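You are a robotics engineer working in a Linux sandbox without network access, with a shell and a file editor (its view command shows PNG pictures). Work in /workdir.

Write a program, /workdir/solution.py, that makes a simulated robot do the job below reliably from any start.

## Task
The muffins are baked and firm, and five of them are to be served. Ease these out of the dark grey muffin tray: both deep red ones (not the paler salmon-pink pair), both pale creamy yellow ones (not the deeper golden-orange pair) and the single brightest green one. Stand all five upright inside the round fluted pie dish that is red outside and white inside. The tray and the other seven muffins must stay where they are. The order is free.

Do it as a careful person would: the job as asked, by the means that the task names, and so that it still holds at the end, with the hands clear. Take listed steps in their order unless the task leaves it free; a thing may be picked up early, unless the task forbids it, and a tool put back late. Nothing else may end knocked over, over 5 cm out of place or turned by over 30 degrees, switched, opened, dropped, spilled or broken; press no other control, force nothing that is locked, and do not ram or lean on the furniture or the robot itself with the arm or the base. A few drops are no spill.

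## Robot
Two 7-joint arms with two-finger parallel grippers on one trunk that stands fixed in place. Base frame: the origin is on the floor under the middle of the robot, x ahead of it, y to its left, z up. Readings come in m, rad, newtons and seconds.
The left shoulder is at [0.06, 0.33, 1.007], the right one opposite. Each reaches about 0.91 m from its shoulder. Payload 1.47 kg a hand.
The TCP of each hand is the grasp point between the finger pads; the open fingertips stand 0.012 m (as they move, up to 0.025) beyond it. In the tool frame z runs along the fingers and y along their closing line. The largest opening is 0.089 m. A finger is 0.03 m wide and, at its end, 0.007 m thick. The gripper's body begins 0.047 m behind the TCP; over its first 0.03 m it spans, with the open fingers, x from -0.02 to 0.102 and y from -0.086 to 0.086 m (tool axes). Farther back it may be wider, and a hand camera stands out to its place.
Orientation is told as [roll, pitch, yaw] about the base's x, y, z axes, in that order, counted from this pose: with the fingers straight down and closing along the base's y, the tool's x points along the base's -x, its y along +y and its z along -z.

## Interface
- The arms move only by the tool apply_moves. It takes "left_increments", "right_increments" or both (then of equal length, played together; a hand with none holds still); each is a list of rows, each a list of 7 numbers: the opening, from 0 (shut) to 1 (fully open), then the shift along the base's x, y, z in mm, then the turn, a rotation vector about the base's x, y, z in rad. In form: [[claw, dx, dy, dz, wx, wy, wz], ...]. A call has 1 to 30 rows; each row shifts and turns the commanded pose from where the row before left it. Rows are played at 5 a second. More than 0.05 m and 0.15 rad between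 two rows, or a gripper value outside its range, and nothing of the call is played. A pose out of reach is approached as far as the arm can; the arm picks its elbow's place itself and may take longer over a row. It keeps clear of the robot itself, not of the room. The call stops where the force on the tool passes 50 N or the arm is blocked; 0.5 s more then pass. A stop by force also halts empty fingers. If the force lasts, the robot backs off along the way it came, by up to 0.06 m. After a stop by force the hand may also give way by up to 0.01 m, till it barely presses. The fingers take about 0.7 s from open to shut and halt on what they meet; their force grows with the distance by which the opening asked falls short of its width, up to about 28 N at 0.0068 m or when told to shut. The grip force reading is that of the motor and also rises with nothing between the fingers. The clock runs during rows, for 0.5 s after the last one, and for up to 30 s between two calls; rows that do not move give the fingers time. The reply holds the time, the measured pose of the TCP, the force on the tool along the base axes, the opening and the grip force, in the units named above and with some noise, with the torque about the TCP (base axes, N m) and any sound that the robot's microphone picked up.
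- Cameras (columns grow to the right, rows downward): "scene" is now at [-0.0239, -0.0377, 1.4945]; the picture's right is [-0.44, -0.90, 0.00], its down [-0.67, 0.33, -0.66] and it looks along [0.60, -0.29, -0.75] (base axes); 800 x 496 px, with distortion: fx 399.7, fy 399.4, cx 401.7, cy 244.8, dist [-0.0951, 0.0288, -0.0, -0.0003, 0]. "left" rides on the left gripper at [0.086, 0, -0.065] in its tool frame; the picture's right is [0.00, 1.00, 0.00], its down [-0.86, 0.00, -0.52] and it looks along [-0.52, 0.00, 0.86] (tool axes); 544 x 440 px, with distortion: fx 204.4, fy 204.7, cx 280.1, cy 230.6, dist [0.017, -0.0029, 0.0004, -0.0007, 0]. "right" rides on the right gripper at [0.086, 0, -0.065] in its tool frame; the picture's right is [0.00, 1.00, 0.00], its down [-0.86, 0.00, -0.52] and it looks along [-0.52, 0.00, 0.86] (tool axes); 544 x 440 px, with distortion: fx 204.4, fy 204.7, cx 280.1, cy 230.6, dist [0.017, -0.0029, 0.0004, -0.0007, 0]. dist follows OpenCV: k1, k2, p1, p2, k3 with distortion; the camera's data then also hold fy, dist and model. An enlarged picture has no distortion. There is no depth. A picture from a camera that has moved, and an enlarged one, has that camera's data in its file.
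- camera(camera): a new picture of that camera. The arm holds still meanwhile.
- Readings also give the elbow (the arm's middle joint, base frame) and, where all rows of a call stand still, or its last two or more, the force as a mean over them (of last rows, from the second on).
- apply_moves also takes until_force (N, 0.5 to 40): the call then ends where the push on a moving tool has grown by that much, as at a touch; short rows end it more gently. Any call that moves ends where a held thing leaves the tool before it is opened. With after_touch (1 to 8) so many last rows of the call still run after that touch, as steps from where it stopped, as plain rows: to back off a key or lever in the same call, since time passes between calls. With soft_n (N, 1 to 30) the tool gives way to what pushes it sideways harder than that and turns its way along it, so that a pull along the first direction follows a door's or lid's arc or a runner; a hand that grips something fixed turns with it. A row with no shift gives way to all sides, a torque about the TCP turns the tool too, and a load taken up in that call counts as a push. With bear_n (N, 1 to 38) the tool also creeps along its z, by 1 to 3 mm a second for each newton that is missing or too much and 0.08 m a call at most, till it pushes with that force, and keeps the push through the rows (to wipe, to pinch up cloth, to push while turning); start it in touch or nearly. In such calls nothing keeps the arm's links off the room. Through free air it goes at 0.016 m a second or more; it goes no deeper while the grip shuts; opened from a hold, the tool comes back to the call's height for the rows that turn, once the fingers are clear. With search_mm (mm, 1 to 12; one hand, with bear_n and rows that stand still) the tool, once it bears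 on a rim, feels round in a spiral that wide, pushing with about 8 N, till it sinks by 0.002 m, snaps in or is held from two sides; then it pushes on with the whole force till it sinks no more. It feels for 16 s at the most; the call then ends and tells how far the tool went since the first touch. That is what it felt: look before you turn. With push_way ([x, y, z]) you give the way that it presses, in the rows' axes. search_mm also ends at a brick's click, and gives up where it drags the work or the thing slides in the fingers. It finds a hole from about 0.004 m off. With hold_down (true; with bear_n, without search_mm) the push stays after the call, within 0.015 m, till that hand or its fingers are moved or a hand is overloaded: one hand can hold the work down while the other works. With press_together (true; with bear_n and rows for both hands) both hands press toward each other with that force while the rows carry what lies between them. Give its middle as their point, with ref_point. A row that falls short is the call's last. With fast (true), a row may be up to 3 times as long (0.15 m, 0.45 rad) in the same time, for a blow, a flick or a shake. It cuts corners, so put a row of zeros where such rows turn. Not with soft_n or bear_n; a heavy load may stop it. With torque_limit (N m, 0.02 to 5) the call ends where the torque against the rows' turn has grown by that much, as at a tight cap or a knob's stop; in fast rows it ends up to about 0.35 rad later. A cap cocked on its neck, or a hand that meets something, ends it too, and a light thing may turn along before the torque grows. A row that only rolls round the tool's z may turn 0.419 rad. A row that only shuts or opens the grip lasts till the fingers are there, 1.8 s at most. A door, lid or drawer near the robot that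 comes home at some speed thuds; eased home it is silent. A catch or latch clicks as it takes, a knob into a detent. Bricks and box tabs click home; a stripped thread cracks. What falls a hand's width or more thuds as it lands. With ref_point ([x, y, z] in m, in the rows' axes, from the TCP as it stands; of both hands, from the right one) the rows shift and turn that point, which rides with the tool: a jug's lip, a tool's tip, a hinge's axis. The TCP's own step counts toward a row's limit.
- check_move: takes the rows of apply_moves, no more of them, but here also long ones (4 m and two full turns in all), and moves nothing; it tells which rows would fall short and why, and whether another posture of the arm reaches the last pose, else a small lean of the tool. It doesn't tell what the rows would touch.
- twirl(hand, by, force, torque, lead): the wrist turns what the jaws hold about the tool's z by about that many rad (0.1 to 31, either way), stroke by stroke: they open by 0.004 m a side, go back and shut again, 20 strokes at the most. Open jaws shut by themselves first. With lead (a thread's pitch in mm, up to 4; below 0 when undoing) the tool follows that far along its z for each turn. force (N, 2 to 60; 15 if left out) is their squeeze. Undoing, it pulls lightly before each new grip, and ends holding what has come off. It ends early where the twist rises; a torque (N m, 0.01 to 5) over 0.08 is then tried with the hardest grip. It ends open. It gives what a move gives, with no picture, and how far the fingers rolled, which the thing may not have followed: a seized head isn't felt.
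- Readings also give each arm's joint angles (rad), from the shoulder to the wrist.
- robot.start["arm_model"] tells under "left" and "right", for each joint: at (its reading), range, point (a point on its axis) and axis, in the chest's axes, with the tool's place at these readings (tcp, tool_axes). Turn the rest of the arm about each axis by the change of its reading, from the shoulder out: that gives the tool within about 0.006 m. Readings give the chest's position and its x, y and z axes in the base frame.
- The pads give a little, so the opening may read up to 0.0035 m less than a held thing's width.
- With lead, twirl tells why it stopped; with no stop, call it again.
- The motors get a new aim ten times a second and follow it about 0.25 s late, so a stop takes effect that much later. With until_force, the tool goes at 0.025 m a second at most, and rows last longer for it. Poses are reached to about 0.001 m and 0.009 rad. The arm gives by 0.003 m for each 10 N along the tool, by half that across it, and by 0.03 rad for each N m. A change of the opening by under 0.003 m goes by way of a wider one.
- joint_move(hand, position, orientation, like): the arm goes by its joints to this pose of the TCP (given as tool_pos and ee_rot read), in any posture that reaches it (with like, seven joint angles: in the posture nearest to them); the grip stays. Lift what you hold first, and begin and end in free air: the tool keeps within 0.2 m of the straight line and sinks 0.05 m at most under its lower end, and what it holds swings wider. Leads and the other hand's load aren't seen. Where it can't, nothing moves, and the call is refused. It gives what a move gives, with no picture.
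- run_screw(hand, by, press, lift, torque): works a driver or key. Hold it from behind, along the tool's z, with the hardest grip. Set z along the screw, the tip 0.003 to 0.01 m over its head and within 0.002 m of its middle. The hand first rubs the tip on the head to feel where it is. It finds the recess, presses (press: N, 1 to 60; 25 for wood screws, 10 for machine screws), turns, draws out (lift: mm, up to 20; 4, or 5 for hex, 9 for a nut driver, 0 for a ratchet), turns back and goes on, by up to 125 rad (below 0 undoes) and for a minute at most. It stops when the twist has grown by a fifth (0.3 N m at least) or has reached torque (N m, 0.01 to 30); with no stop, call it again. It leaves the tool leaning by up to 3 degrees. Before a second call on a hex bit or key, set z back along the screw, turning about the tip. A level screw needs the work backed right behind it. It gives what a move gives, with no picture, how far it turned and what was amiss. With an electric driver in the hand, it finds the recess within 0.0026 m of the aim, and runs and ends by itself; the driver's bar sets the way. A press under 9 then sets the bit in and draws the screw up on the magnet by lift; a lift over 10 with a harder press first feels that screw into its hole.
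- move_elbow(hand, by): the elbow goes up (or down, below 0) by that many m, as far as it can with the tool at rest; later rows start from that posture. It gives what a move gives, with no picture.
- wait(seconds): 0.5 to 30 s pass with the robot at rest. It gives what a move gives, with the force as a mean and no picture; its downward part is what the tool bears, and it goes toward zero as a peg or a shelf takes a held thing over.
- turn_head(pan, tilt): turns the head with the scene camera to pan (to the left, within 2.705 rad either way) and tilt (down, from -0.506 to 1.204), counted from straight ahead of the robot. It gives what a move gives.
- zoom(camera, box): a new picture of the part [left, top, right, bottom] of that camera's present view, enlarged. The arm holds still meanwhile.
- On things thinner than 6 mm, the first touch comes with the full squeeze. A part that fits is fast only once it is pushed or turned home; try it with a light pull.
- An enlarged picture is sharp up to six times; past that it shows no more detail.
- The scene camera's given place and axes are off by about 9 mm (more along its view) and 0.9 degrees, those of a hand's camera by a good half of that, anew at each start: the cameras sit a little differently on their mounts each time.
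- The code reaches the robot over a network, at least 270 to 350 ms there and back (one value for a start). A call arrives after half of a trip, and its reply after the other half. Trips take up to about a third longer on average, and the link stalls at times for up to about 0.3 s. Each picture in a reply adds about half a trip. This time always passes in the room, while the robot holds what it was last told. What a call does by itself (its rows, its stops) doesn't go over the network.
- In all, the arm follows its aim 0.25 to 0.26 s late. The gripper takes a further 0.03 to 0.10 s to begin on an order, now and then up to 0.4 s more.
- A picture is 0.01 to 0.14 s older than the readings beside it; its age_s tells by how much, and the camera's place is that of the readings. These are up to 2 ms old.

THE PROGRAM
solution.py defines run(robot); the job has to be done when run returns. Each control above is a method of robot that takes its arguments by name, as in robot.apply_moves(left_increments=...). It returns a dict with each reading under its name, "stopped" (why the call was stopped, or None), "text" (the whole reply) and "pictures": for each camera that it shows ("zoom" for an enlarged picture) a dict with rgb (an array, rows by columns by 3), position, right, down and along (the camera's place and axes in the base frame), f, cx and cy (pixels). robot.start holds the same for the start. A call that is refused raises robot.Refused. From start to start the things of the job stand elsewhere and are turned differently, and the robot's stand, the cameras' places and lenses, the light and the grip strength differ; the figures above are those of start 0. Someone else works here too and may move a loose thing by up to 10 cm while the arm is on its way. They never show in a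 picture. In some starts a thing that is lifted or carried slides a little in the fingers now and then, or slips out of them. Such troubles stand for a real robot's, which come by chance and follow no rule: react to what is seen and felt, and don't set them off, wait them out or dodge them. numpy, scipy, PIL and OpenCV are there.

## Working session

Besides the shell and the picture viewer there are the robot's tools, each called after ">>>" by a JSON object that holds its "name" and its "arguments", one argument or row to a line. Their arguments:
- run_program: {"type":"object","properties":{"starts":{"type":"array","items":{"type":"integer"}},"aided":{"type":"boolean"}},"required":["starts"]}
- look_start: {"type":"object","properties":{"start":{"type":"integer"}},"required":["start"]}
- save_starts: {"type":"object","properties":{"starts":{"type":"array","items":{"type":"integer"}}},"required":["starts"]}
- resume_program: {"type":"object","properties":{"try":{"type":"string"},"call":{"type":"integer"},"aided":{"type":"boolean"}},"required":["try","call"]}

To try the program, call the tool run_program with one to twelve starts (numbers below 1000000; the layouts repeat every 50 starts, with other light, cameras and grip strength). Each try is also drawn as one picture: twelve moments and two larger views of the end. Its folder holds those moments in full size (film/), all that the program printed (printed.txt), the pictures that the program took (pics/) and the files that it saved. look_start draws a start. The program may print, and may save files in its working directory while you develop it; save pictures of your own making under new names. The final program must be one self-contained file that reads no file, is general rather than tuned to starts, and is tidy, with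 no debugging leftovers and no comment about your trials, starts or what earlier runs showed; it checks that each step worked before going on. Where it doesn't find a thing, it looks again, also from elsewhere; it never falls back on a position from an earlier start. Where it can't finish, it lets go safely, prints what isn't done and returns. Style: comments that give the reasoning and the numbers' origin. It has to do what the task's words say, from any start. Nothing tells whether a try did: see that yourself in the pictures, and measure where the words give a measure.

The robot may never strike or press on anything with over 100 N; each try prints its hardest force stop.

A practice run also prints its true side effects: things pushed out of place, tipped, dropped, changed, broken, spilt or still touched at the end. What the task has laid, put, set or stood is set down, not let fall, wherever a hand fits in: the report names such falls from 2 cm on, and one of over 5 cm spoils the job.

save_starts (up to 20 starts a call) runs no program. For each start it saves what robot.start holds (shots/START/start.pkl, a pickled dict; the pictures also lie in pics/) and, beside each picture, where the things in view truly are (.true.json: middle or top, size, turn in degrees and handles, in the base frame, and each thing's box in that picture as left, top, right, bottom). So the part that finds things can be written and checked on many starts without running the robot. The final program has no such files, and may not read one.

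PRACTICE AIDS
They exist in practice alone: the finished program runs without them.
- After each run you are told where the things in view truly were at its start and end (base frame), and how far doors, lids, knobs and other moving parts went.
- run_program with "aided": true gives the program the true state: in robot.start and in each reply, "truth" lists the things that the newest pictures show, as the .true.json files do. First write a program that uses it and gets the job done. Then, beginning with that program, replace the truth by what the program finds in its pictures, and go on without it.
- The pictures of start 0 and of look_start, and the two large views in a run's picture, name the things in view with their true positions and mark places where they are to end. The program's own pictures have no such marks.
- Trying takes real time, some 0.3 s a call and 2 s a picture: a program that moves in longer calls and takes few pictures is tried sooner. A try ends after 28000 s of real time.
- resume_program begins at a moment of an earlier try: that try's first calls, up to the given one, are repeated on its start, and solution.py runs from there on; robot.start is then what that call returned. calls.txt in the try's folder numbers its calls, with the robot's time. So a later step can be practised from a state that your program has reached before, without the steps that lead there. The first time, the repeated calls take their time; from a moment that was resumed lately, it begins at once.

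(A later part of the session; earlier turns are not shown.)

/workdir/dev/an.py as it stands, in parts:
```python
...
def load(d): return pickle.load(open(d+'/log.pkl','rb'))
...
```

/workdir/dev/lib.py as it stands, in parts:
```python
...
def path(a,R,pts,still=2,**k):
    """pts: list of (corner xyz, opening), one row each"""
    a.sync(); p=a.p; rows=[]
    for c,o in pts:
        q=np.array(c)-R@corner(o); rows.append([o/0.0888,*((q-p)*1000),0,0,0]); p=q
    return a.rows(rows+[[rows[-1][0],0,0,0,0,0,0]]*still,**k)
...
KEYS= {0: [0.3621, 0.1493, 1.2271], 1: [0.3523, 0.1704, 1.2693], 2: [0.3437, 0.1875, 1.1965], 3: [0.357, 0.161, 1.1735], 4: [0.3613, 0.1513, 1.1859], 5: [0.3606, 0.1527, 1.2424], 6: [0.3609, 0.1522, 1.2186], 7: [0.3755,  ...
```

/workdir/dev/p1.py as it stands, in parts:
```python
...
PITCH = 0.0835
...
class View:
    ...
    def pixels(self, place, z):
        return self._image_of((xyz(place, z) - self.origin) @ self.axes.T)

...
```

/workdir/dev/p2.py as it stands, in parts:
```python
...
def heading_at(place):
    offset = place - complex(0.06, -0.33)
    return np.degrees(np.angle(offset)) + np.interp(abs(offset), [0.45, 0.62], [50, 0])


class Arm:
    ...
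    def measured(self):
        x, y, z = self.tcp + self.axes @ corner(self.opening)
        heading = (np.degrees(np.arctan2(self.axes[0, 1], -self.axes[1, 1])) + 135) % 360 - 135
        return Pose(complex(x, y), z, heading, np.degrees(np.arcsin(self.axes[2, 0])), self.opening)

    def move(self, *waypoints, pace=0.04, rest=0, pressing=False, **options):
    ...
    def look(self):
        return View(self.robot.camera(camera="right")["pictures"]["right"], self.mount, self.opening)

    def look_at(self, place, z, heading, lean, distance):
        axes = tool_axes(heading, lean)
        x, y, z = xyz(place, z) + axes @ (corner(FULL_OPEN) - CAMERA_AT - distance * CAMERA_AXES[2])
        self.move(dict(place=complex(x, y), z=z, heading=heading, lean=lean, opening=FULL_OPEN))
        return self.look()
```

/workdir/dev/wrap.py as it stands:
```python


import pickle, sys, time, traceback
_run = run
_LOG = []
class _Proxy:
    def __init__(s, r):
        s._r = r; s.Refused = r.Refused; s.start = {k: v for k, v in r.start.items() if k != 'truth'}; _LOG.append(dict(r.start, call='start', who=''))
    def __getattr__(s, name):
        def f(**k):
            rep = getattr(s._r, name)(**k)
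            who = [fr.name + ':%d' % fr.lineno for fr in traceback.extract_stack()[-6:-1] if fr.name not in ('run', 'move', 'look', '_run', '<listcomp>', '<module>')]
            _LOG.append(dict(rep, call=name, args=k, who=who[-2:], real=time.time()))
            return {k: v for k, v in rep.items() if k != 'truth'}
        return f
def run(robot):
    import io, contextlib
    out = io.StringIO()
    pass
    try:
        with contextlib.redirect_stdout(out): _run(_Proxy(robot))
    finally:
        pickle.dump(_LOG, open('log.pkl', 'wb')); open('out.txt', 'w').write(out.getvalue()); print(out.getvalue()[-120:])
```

```bash
cd /workdir; ls runs/017_start20 runs/017_start20/film runs/017_start20/pics | head -100; cat runs/017_start20/printed.txt | tail -30; cat runs/017_start20/out.txt; python dev/an.py runs/017_start20 0 30
```

```text
runs/017_start20:
calls.txt
film
film.png
log.pkl
out.txt
pics
printed.txt
solution.py

runs/017_start20/film:
00_0s.png
01_11s.png
02_33s.png
03_46s.png
04_60s.png
05_77s.png
06_105s.png
07_122s.png
08_141s.png
09_158s.png
10_189s.png
11_200s.png

runs/017_start20/pics:
000_left.json
000_left.png
000_right.json
000_right.png
000_scene.json
000_scene.png
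002_right.json
002_right.png
005_right.json
005_right.png
007_right.json
007_right.png
010_right.json
010_right.png
012_right.json
012_right.png
015_right.json
015_right.png
018_right.json
018_right.png
024_right.json
024_right.png
030_right.json
030_right.png
035_right.json
035_right.png
038_right.json
038_right.png
044_right.json
044_right.png
049_right.json
049_right.png
054_right.json
054_right.png
057_right.json
057_right.png
063_right.json
063_right.png
068_right.json
068_right.png
073_right.json
073_right.png
076_right.json
076_right.png
082_right.json
082_right.png
087_right.json
087_right.png
092_right.json
092_right.png
094_right.json
094_right.png
101_right.json
101_right.png
106_right.json
106_right.png
110_right.json
110_right.png
71 [('y', 0.031, 0.854), ('r', 0.031, 0.812), ('r', 0.031, 0.812), ('y', 0.031, 0.854), ('g', 0.031, 0.792)]
missing {}

dish (0.48-0.733j) 0.9867 []
   stand [0.0014 0.0299 0.7083 0.7083]
   touch 0.0084
dish (0.48-0.733j) 0.987 [('g', 0.03, 0.792)]
   stand [0.0016 0.0303 0.7083 0.7083]
   touch 0.0071
dish (0.48-0.733j) 0.9868 [('y', 0.031, 0.896), ('g', 0.03, 0.812)]
   stand [0.001  0.0305 0.7083 0.7083]
   touch 0.0083
dish (0.48-0.733j) 0.9869 [('r', 0.031, 0.833), ('y', 0.031, 0.833), ('g', 0.031, 0.792)]
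   stand [0.0007 0.0307 0.6667 0.6875]
   touch 0.0084
dish (0.48-0.733j) 0.9869 [('r', 0.031, 0.854), ('y', 0.031, 0.812), ('y', 0.031, 0.854), ('g', 0.031, 0.833)]
   stand [7.000e-04 3.020e-02 6.875e-01 7.083e-01]
   touch 0.0085
dish (0.48-0.733j) 0.9871 [('y', 0.031, 0.854), ('r', 0.031, 0.812), ('r', 0.031, 0.812), ('y', 0.031, 0.854), ('g', 0.031, 0.792)]
missing {}
0 start  t0 c [ 0.364 -0.177  1.166] o89 g0.0 Fz0.3 None None 
1 apply_ look_at t3 c [ 0.505 -0.384  1.147] o89 g0.0 Fz0.0 None None 
2 camera look_at t3 c [ 0.505 -0.384  1.147] o89 g0.0 Fz0.0 None None 
3 apply_ look_at t6 c [ 0.526 -0.404  1.128] o89 g0.0 Fz-0.5 None None 
4 camera look_at t6 c [ 0.526 -0.404  1.128] o89 g0.0 Fz-0.5 None None 
5 apply_ look_at t9 c [ 0.487 -0.416  1.163] o89 g0.2 Fz-1.0 None None 
6 camera look_at t9 c [ 0.487 -0.416  1.163] o89 g0.2 Fz-1.0 None None 
7 apply_ look_at t11 c [ 0.471 -0.425  1.048] o89 g0.1 Fz0.2 None None 
8 camera look_at t11 c [ 0.471 -0.425  1.048] o89 g0.1 Fz0.2 None None 
9 apply_ look_at t16 c [ 0.487 -0.409  1.169] o89 g0.0 Fz0.3 None None 
10 camera look_at t16 c [ 0.487 -0.409  1.169] o89 g0.0 Fz0.3 None None 
11 apply_ look_at t20 c [ 0.433 -0.711  1.114] o89 g0.1 Fz-0.1 None None 
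12 camera look_at t20 c [ 0.433 -0.711  1.114] o89 g0.1 Fz-0.1 None None 
13 apply_ hover_over_c t24 c [ 0.52  -0.423  1.043] o64 g0.0 Fz0.0 None None 
14 camera hover_over_c t24 c [ 0.52  -0.423  1.043] o64 g0.0 Fz0.0 None None 
15 apply_ ease_out t26 c [ 0.519 -0.423  1.002] o64 g0.0 Fz-0.4 None None 
16 apply_ ease_out t33 c [ 0.519 -0.422  0.984] o45 g2.1 Fz3.6 None None 
17 apply_ ease_out t36 c [ 0.477 -0.379  1.018] o45 g1.7 Fz-0.2 None None 
18 apply_ ease_out t38 c [ 0.478 -0.38   1.018] o64 g0.0 Fz0.2 None None 
19 camera standing_und t38 c [ 0.478 -0.38   1.018] o64 g0.0 Fz0.2 None None 
20 apply_ take t41 c [ 0.476 -0.379  1.009] o48 g1.5 Fz0.6 None None 
21 apply_ take t42 c [ 0.476 -0.378  1.035] o48 g1.3 Fz-0.5 None None 
22 apply_ set_in_dish t46 c [ 0.532 -0.769  1.037] o47 g2.1 Fz-0.2 None None 
23 camera set_in_dish t46 c [ 0.532 -0.769  1.037] o47 g2.1 Fz-0.2 None None 
24 apply_ set_in_dish t51 c [ 0.533 -0.766  0.957] o48 g1.7 Fz0.0 None None stopped in row 19 (right han
25 apply_ set_in_dish t54 c [ 0.532 -0.766  1.04 ] o62 g0.0 Fz-1.1 None None 
26 apply_ look_at t55 c [ 0.434 -0.702  1.114] o88 g0.2 Fz-0.5 None None 
27 camera look_at t55 c [ 0.434 -0.702  1.114] o88 g0.2 Fz-0.5 None None 
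28 apply_ hover_over_c t60 c [ 0.518 -0.34   1.041] o65 g0.1 Fz0.3 None None 
29 camera hover_over_c t60 c [ 0.518 -0.34   1.041] o65 g0.1 Fz0.3 None None 
30 apply_ ease_out t62 c [ 0.52  -0.337  1.002] o65 g0.0 Fz0.1 None None 
```

View /workdir/dev/m.png

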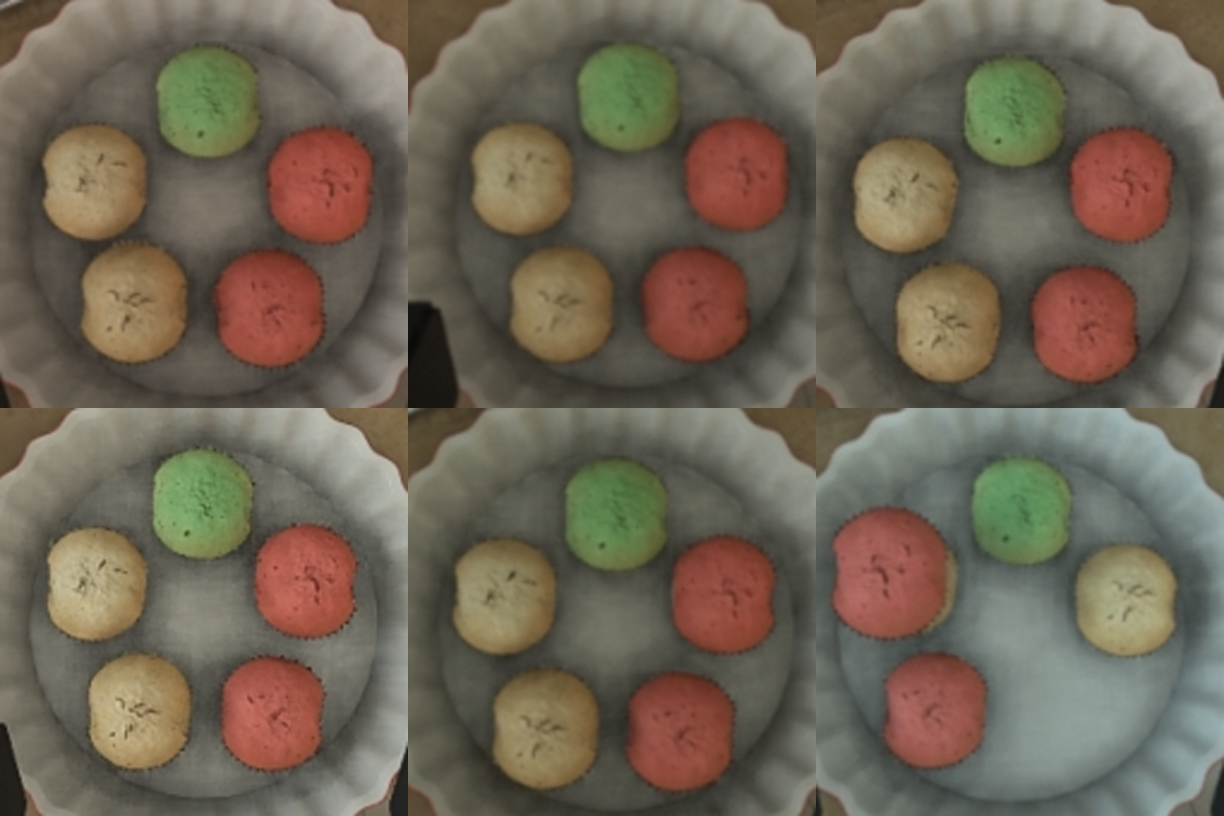

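```bash
cd /workdir; python - <<'E'
import sys; sys.path.insert(0,'dev')
from an import *
L=load('runs/013_start2')
print(L[0].keys())
for t in L[0]['truth']: print({k:v for k,v in t.items() if k not in('box','corners')})
print('----')
for t in L[-1]['truth']: print({k:v for k,v in t.items() if k not in('box',)})
E
cat runs/017_start20/printed.txt | head -5; tail -5 runs/017_start20/calls.txt; grep -l -i -E "squash|crush|dent|broke" runs/*/printed.txt runs/*/calls.txt | head
```

```text
dict_keys(['stopped', 'text', 'clock', 'left_tool_pos', 'left_ee_rot', 'left_wrist_force', 'left_ft_torque', 'left_opening', 'left_gripper_force', 'left_joint angles', 'left_elbow', 'right_tool_pos', 'right_ee_rot', 'right_wrist_force', 'right_ft_torque', 'right_opening', 'right_gripper_force', 'right_joint angles', 'right_elbow', 'chest position', 'chest axes', 'head pan, tilt', 'truth', 'pictures', 'arm_model', 'call', 'who'])
{'name': 'bright green muffin', 'centre': [0.519, -0.272, 0.989], 'top_z': 1.007}
{'name': 'pie dish', 'top': [0.463, -0.586, 0.947], 'size': [0.158, 0.158], 'yaw': -178.0}
{'name': 'yellow muffin', 'centre': [0.519, -0.188, 0.989], 'top_z': 1.008}
{'name': 'yellow muffin', 'centre': [0.519, -0.105, 0.989], 'top_z': 1.009}
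{'name': 'red muffin', 'centre': [0.436, -0.188, 0.989], 'top_z': 1.006}
{'name': 'red muffin', 'centre': [0.436, -0.104, 0.988], 'top_z': 1.005}
{'name': 'pink muffin', 'centre': [0.436, -0.272, 0.989], 'top_z': 1.007}
{'name': 'muffin tin', 'centre': [0.519, -0.23, 0.982], 'size': [0.34, 0.267, 0.029], 'yaw': -90.0, 'tilt': 0, 'foot_top_z': [0.968, 0.997]}
{'name': 'olive green muffin', 'centre': [0.603, -0.104, 0.989], 'top_z': 1.007}
{'name': 'oven glove', 'centre': [0.519, -0.228, 0.954], 'size': [0.292, 0.18, 0.028], 'yaw': 0.0, 'tilt': 0, 'foot_top_z': [0.94, 0.968]}
{'name': 'olive green muffin', 'centre': [0.603, -0.188, 0.989], 'top_z': 1.007}
{'name': 'pink muffin', 'centre': [0.435, -0.354, 0.987], 'top_z': 1.005}
{'name': 'cooker front right knob', 'centre': [0.477, 0.025, 0.825], 'handles': [[0.477, 0.025, 0.825]], 'moves': 'turns', 'axis': [1.0, 0.0, 0.0], 'pivot': [0.491, 0.025, 0.825], 'now': 0.0, 'shut_open': [0.0, 160.0]}
{'name': 'cooker oven dial', 'centre': [0.477, 0.25, 0.825], 'handles': [[0.477, 0.25, 0.825]], 'moves': 'turns', 'axis': [1.0, 0.0, 0.0], 'pivot': [0.491, 0.25, 0.825], 'now': 0.0, 'shut_open': [0.0, 260.0]}
{'name': 'cooker back right knob', 'centre': [0.477, 0.115, 0.825], 'handles': [[0.477, 0.115, 0.825]], 'moves': 'turns', 'axis': [1.0, 0.0, 0.0], 'pivot': [0.491, 0.115, 0.825], 'now': 0.0, 'shut_open': [0.0, 160.0]}
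{'name': 'orange muffin', 'centre': [0.603, -0.272, 0.989], 'top_z': 1.008}
----
{'name': 'bright green muffin', 'centre': [0.521, -0.573, 0.965], 'corners': [[0.546, -0.588, 0.973], [0.539, -0.549, 0.972], [0.497, -0.557, 0.972], [0.506, -0.597, 0.972]], 'top_z': 0.984}
{'name': 'pie dish', 'top': [0.463, -0.586, 0.947], 'size': [0.158, 0.158], 'yaw': -178.0}
{'name': 'yellow muffin', 'centre': [0.466, -0.523, 0.965], 'corners': [[0.488, -0.543, 0.972], [0.486, -0.502, 0.972], [0.443, -0.505, 0.972], [0.446, -0.545, 0.972]], 'top_z': 0.984}
{'name': 'yellow muffin', 'centre': [0.405, -0.558, 0.965], 'corners': [[0.427, -0.578, 0.972], [0.423, -0.536, 0.973], [0.383, -0.541, 0.973], [0.387, -0.581, 0.973]], 'top_z': 0.985}
{'name': 'red muffin', 'centre': [0.493, -0.639, 0.965], 'corners': [[0.513, -0.663, 0.971], [0.518, -0.623, 0.972], [0.471, -0.621, 0.965], [0.469, -0.656, 0.972]], 'top_z': 0.983}
{'name': 'red muffin', 'centre': [0.437, -0.104, 0.988], 'corners': [[0.454, -0.128, 0.995], [0.446, -0.077, 0.995], [0.413, -0.089, 0.988], [0.425, -0.132, 0.994]], 'top_z': 1.005}
{'name': 'pie dish', 'centre': [0.463, -0.586, 0.962], 'size': [0.252, 0.254, 0.045], 'yaw': -178.0, 'tilt': 0, 'foot_top_z': [0.94, 0.985]}
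{'name': 'pink muffin', 'centre': [0.425, -0.354, 0.987], 'corners': [[0.454, -0.36, 0.994], [0.434, -0.325, 0.994], [0.397, -0.348, 0.994], [0.419, -0.383, 0.994]], 'top_z': 1.005}
{'name': 'pale green muffin', 'centre': [0.509, -0.358, 0.988], 'corners': [[0.539, -0.355, 0.995], [0.508, -0.329, 0.995], [0.478, -0.361, 0.995], [0.512, -0.388, 0.995]], 'top_z': 1.006}
{'name': 'orange muffin', 'centre': [0.593, -0.362, 0.989], 'corners': [[0.621, -0.372, 0.995], [0.597, -0.333, 0.996], [0.565, -0.353, 0.995], [0.589, -0.39, 0.996]], 'top_z': 1.007}
{'name': 'pink muffin', 'centre': [0.43, -0.271, 0.989], 'corners': [[0.46, -0.268, 0.995], [0.429, -0.241, 0.996], [0.399, -0.271, 0.996], [0.432, -0.301, 0.996]], 'top_z': 1.007}
{'name': 'orange muffin', 'centre': [0.598, -0.278, 0.989], 'corners': [[0.626, -0.275, 0.996], [0.594, -0.25, 0.996], [0.569, -0.282, 0.996], [0.601, -0.307, 0.996]], 'top_z': 1.008}
{'name': 'cooker oven dial', 'centre': [0.477, 0.25, 0.825], 'handles': [[0.477, 0.25, 0.825]], 'moves': 'turns', 'axis': [1.0, 0.0, 0.0], 'pivot': [0.491, 0.25, 0.825], 'now': 0.0, 'shut_open': [0.0, 260.0]}
{'name': 'cooling rack', 'centre': [0.77, -0.55, 0.949], 'size': [0.403, 0.263, 0.019], 'yaw': -90.0, 'tilt': 0, 'foot_top_z': [0.939, 0.958]}
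{'name': 'cooker back right knob', 'centre': [0.477, 0.115, 0.825], 'handles': [[0.477, 0.115, 0.825]], 'moves': 'turns', 'axis': [1.0, 0.0, 0.0], 'pivot': [0.491, 0.115, 0.825], 'now': 0.0, 'shut_open': [0.0, 160.0]}
{'name': 'muffin tin', 'centre': [0.515, -0.231, 0.982], 'size': [0.34, 0.267, 0.029], 'yaw': -92.0, 'tilt': 0, 'foot_top_z': [0.968, 0.997]}
71 [('y', 0.031, 0.854), ('r', 0.031, 0.812), ('r', 0.031, 0.812), ('y', 0.031, 0.854), ('g', 0.031, 0.792)]
missing {}

83 189.6 s camera
84 194.3 s apply_moves
85 196.9 s apply_moves
86 199.1 s apply_moves
87 199.5 s camera
```

```bash
cd /workdir; cat dev/e10.py; cat dev/r9.py; python dev/r9.py 015; cat dev/e9.py | head -40;  python dev/r9.py 014
```

```text
ENTRY = [(1, 61), (4, 61), (6, 57.5), (9, 57.5), (11, 54), (13, 54), (15, 50.5), (16, 50.5), (16, 50.5)]
SQ = [(18, 44)] * 3
def saw(seq, du=0, dv=0, first=2):
    out = []
    for k, s in enumerate(seq):
        sg = 0 if k < first else (1 if (k // 2) % 2 else -1)
        out.append((s[0], s[1], sg * du, sg * dv))
    return out
dbl = lambda seq: [s for s in seq for _ in (0, 1)]
NAR = [(1, 61), (2, 61), (3, 55.5), (3, 55.5), (6, 55.5), (8, 52), (10, 52), (12, 48.5), (13, 48.5)]
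SHAL = [(1, 61), (3, 61), (5, 57.5), (7, 57.5), (9, 54), (11, 54), (13, 50.5), (14, 50.5), (14, 50.5)]
def sq(d): return [(d, 44)] * 3
def cyc(d, o=53): return [(d - 4, o)] * 3 + [(d - 2, 49.5), (d - 1, 49.5)] + sq(d)
VAR = {
 'res2': ENTRY + SQ + cyc(18) * 2,
 'sh2': SHAL + sq(15) + cyc(15) * 2,
 'n1': NAR + sq(15) + cyc(16),
 'n2': NAR + sq(15) + cyc(16) * 2,
 'n3': NAR + sq(15) + cyc(16) * 3,
 'n2v': NAR + sq(15) + ([(12, 53), (12, 53, 0, 2), (13, 53, 0, 2), (13, 53, 0, -2), (14, 49.5, 0, -2), (15, 49.5)] + sq(16)) * 2,
 'n2up': NAR + sq(15) + ([(12, 44), (8, 44), (8, 44), (8, 54), (11, 54), (13, 54), (14, 49.5), (15, 49.5)] + sq(16)) * 2,
 'n2w': NAR + sq(15) + ([(11, 56)] * 3 + [(13, 52.5), (14, 49), (15, 49)] + sq(16)) * 2,
}
PLAN = [(n, h) for n in VAR for h in (None, 50)]

def run(robot):
    arm = Arm(robot); top = 0.997
    last = lambda: _LOG[-1]
    def truth(name): return [t for t in last()['truth'] if t['name'] == name]
    tin = complex(*[t for t in _LOG[0]['truth'] if t['name'] == 'muffin tin'][0]['centre'][:2])
    arm.look_at(tin, top, 120, 15, 0.27)
    arm.look_at(tin, top, heading_at(tin), 31, 0.29)
    red = lambda: max(truth('red muffin'), key=lambda t: t['centre'][1])
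    rng = np.random.default_rng(int(_LOG[0]['left_tool_pos'][2] * 1e4))
    for k in rng.permutation(len(PLAN)):
        name, h = PLAN[k]
        place = complex(*red()['centre'][:2])
        head = h or heading_at(place)
        arm.move(dict(place=place, z=top + 0.04, heading=head, lean=45, opening=0.064))
        if last()['right_elbow'][2] < 1.1: print(name, h, 'elbow low', last()['right_elbow']); continue
        place = complex(*red()['centre'][:2]); z0 = red()['centre'][2]
        arm.move(dict(place=place, z=top + 0.004), pace=0.015, rest=1)
        e = np.exp(1j * np.radians(head)); m = arm.measured(); err = (m.place - place) / e * 1000
        rows = [dict(z=top - s[0] / 1000, opening=s[1] / 1000, place=place + (complex(*s[2:]) * e / 1000 if len(s) > 2 else 0)) for s in VAR[name]]
        ok = arm.move(*rows, pressing=True)
        m = arm.measured(); rel0 = (m.z - red()['centre'][2]) * 1000; F = last()['right_wrist_force'][2]; tilt = truth('muffin tin')[0]['tilt']; cz = m.z
        ok = arm.move(dict(z=top, pace=0.0045), dict(z=top + 0.030, pace=0.01), rest=4)
        m = arm.measured(); rel = (m.z - red()['centre'][2]) * 1000; up = red()['centre'][2] - z0
        print('R %s %s head %.0f z0 %.3f err %.1f %.1f cz %.4f F %.1f tilt %d rel0 %.1f rel %.1f up %.3f g %.1f elb %.2f' % (name, h, head, z0, err.real, err.imag, cz, F, tilt, rel0, rel, up, arm.grip, last()['right_elbow'][2]), 'cock %.0f off %.0f' % (np.ptp(np.array(red()['corners'])[:, 2]) * 1000, abs(complex(*red()['centre'][:2]) - m.place) * 1000))
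        if up > 0.01: arm.move(dict(z=top - 0.003, pace=0.008))
        arm.move(dict(opening=0.06), {}, dict(z=top + 0.02, opening=0.064, pace=0.012))
    arm.move(dict(z=top + 0.1))
import glob,collections,sys,numpy as np
D=collections.defaultdict(list)
for f in sorted(glob.glob('runs/%s_*/out.txt'%sys.argv[1])):
    for l in open(f):
        w=l.split()
        if w[0]!='R': print(f,l.strip()); continue
        g=lambda k:float(w[w.index(k)+1])
        D[w[1],w[2]].append('%.0f'%g('rel')+('^' if g('z0')>0.9905 else '')+('(t%d)'%g('tilt') if g('tilt')>2 else '')+('c%.0f'%g('cock') if g('cock')>5 else '')+('o%.0f'%g('off') if g('off')>3 else ''))
for k in sorted(D): print(k,' '.join(D[k]))
('n1', '50') -0c8 2c8 2^(t5)c20 2c7 1c7 1c9 2 1
('n1', 'None') -1c9 1c8 -2^c15 0c12 0c6 39c8 -2 0
('n2', '50') -2c7 -0c10 0c9 1c10 1c7 -0c9 -0 -0
('n2', 'None') 1c7 -1c13 4 4c7 -1c10 3^(t5)c19 -2 -1
('n2up', '50') -2c8 0c6 2c6 0c10 1 -0c8 -0 0
('n2up', 'None') -0c9 2 29c21o6 2 2c7 30c16o7 -1 -0
('n2v', '50') -1c8 4 2^(t4)c13 0c11 -0c9 -0c9 -2 -0c9
('n2v', 'None') -1c6 16c8 2c7 0c11 2c6 39c8 -2 1c6
('n2w', '50') -1c10 4c7 3c12 2c12 -1c9 -1c10 -2 -2c9
('n2w', 'None') -1 -0c12 -1^c14 5c8 2c8 40c8 -1 -0
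('n3', '50') -2c8 1c6 0c10 1c11 -1c12 -2c8 -2 -0c9
('n3', 'None') -0c9 2c9 3c6 3c8 3c9 2 -1 2c6
('res2', '50') -2c14 1 2^(t3)c20 1c8 -0c9 0c8 -2 0
('res2', 'None') -2 20c7 -1^c22 1c6 -0c9 38c8 -2 2c10
('sh2', '50') -1c11 2c10 -2^c22 -0c7 2c7 2c6 -2 -0
('sh2', 'None') 0c7 -2c7 -4^c16 2 2c8 3c7 -2 -1


ENTRY = [(1, 61), (4, 61), (6, 57.5), (9, 57.5), (11, 54), (13, 54), (15, 50.5), (16, 50.5), (16, 50.5)]
SQ = [(18, 44)] * 3
def saw(seq, du=0, dv=0, first=2):
    out = []
    for k, s in enumerate(seq):
        sg = 0 if k < first else (1 if (k // 2) % 2 else -1)
        out.append((s[0], s[1], sg * du, sg * dv))
    return out
dbl = lambda seq: [s for s in seq for _ in (0, 1)]
VAR = {
 'base': ENTRY + SQ,
 'res1': ENTRY + SQ + [(16, 51)] * 3 + SQ,
 'res2': ENTRY + SQ + ([(14, 53)] * 3 + [(16, 49.5), (17, 49.5)] + SQ) * 2,
 'sawu': saw(dbl(ENTRY), du=3, first=8) + [(16, 50.5)] + SQ,
 'sawv': saw(dbl(ENTRY), dv=2, first=8) + [(16, 50.5)] + SQ,
 'slow': dbl(ENTRY) + [(17, 47.3)] * 3 + SQ,
 'deep': [(d * 1.25, o) for d, o in ENTRY] + [(22, 44)] * 3,
 'p47': ENTRY + [(17, 47)] * 3,
 'p40': ENTRY + SQ + [(18, 40)] * 3,
 'wide': [(1, 58), (4, 58), (7, 58), (9, 58), (11, 54.5), (13, 54.5), (14, 54.5), (14, 54.5)] + [(16, 44), (17, 44), (17, 44), (17, 44)],
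 'shal': [(1, 61), (3, 61), (5, 57.5), (7, 57.5), (9, 54), (11, 54), (13, 50.5), (14, 50.5), (14, 50.5)] + [(15, 44)] * 3,
}
PLAN = [('base', None), ('base', 50), ('base', 28), ('res1', None), ('res1', 50), ('res2', 50), ('sawu', 50), ('sawv', 50), ('slow', 50),
        ('deep', 50), ('p47', 50), ('p40', 50), ('wide', 50), ('shal', 50), ('base', 62), ('base', 40), ('base', None), ('base', 50)]

def run(robot):
    arm = Arm(robot); top = 0.997
    last = lambda: _LOG[-1]
    def truth(name): return [t for t in last()['truth'] if t['name'] == name]
    tin = complex(*[t for t in _LOG[0]['truth'] if t['name'] == 'muffin tin'][0]['centre'][:2])
    arm.look_at(tin, top, 120, 15, 0.27)
    arm.look_at(tin, top, heading_at(tin), 31, 0.29)
    red = lambda: max(truth('red muffin'), key=lambda t: t['centre'][1])
    rng = np.random.default_rng(int(_LOG[0]['left_tool_pos'][2] * 1e4))
    for k in rng.permutation(len(PLAN)):
        name, h = PLAN[k]
        place = complex(*red()['centre'][:2])
        head = h or heading_at(place)Traceback (most recent call last):
  File "/workdir/dev/r9.py", line 8, in <module>
    D[w[1],w[2]].append('%.0f'%g('rel')+('^' if g('z0')>0.9905 else '')+('(t%d)'%g('tilt') if g('tilt')>2 else '')+('c%.0f'%g('cock') if g('cock')>5 else '')+('o%.0f'%g('off') if g('off')>3 else ''))
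                                                                                                                                         ~^^^^^^^^
  File "/workdir/dev/r9.py", line 7, in <lambda>
    g=lambda k:float(w[w.index(k)+1])
                       ~~~~~~~^^^
ValueError: 'cock' is not in list
```

```bash
cd /workdir; cat > dev/e12.py <<'E'


def rs(d, o, p): return [(d - 4, o)] * 3 + [(d - 2.5, (o + p) / 2), (d - 1.5, (o + p) / 2)] + [(d, p)] * 3
E44 = [(1, 61), (2, 61), (3, 55.5), (3, 55.5), (6, 55.5), (8, 52), (10, 52), (12, 48.5), (13, 48.5)] + [(15, 44)] * 3
E46 = [(1, 61), (2, 61), (3, 56), (3, 56), (6, 56), (8, 52.8), (10, 52.8), (12, 49.5), (13, 49.5)] + [(14.5, 46)] * 3
E48 = [(1, 61), (2, 61), (3, 55.5), (3, 55.5), (6, 55.5), (8, 52), (10, 52), (11, 52)] + [(13.5, 48)] * 3
E50 = [(1, 61), (2, 61), (3, 57), (4, 57), (6, 57), (8, 53.5), (10, 53.5), (11, 53.5)] + [(12.5, 50)] * 3
E52 = [(1, 61), (2, 61), (4, 61), (5, 56), (7, 56), (9, 56), (10, 56)] + [(11, 52)] * 3
VAR = {
 'p44x2': E44 + 2 * ([(12, 53)] * 3 + [(14, 49.5), (15, 49.5)] + [(16, 44)] * 3),
 'p44x0': E44,
 'p46x2': E46 + 2 * rs(15, 54, 46),
 'p46x1': E46 + rs(15, 54, 46),
 'p48x2': E48 + 2 * rs(14, 56, 48),
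 'p48x1': E48 + rs(14, 56, 48),
 'p50x2': E50 + 2 * rs(13, 57, 50),
 'p52x2': E52 + 2 * rs(12, 59, 52),
}


def run(robot):
    arm = Arm(robot); top = 0.997
    last = lambda: _LOG[-1]
    def truth(name): return [t for t in last()['truth'] if t['name'].endswith(name)]
    tin = complex(*[t for t in _LOG[0]['truth'] if t['name'] == 'muffin tin'][0]['centre'][:2])
    arm.look_at(tin, top, 120, 15, 0.27)
    arm.look_at(tin, top, heading_at(tin), 31, 0.29)
    seed = int(_LOG[0]['left_tool_pos'][2] * 1e4)
    rng = np.random.default_rng(seed)
    cups = tin + CELLS[4:] * PITCH * 1j
    def shot(tag, place):
        v = arm.look(); u, w = v.pixels(np.array([place]), 0.9955)[0]
        robot.zoom(camera='right', box=[int(u - 75), int(w - 60), int(u + 75), int(w + 60)])
        _LOG[-1]['tag'] = tag; _LOG[-1]['place'] = place; _LOG[-1]['head'] = arm.pose.heading
    for cup, name in zip(cups, rng.permutation(list(VAR))):
        muf = lambda: min(truth('muffin'), key=lambda t: abs(complex(*t['centre'][:2]) - cup))
        head = min(heading_at(cup), 50)
        arm.move(dict(place=cup, z=top + 0.06, heading=head, lean=45, opening=0.064))
        place = complex(*muf()['centre'][:2]); z0 = muf()['centre'][2]; kind = muf()['name']
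        shot((name, 'before'), place)
        arm.move(dict(place=place, z=top + 0.004), pace=0.015, rest=1)
        ok = arm.move(*[dict(z=top - d / 1000, opening=o / 1000) for d, o in VAR[name]], pressing=True, until_force=15)
        m = arm.measured(); F = last()['right_wrist_force'][2]; tilt = truth('muffin tin')[0]['tilt']; cz = m.z
        ok = arm.move(dict(z=top, pace=0.0045), dict(z=top + 0.030, pace=0.01), rest=8)
        m = arm.measured(); rel = (m.z - muf()['centre'][2]) * 1000; up = muf()['centre'][2] - z0
        print('R %s %s head %.0f z0 %.3f cz %.4f F %.1f tilt %d rel %.1f up %.3f g %.1f' % (name, kind.replace(' ', '_'), head, z0, cz, F, tilt, rel, up, arm.grip), 'cock %.0f off %.0f' % (np.ptp(np.array(muf()['corners'])[:, 2]) * 1000, abs(complex(*muf()['centre'][:2]) - m.place) * 1000))
        if up > 0.01: arm.move(dict(z=top - 0.003, pace=0.008))
        arm.move(dict(opening=0.06), {}, dict(z=top + 0.02, opening=0.064, pace=0.012), dict(z=top + 0.06))
        shot((name, 'after'), complex(*muf()['centre'][:2]))
    if seed % 2:
        arm.move(dict(place=complex(*muf()['centre'][:2]), z=top + 0.004), pace=0.015, rest=1)
        arm.move(*[dict(z=top - d / 1000, opening=o / 1000) for d, o in E44], pressing=True)
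        arm.move(dict(opening=0.0), rest=12)
        print('shut', arm.opening, arm.grip)
        arm.move(dict(opening=0.05), rest=3)
        arm.move(dict(z=top + 0.02, opening=0.064, pace=0.012), dict(z=top + 0.06))
        shot(('shut', 'after'), complex(*muf()['centre'][:2]))
    arm.move(dict(z=top + 0.1))
E
cat dev/p1.py dev/p2.py dev/e12.py dev/wrap.py > solution.py; python - <<'E'
import sys; sys.path.insert(0,'/workdir/dev')
from lib import KEYS
import numpy as np
print({s:int(KEYS[s][2]*1e4)%2 for s in (1,2,4,5,9,13,15,19)})
CELLS = np.array([complex(i - 1.5, j - 1) for j in range(3) for i in range(4)]); print(CELLS[4:]*1j)
E
```

```text
{1: 1, 2: 0, 4: 1, 5: 0, 9: 1, 13: 0, 15: 1, 19: 1}
[-0.-1.5j -0.-0.5j  0.+0.5j  0.+1.5j -1.-1.5j -1.-0.5j -1.+0.5j -1.+1.5j]
```

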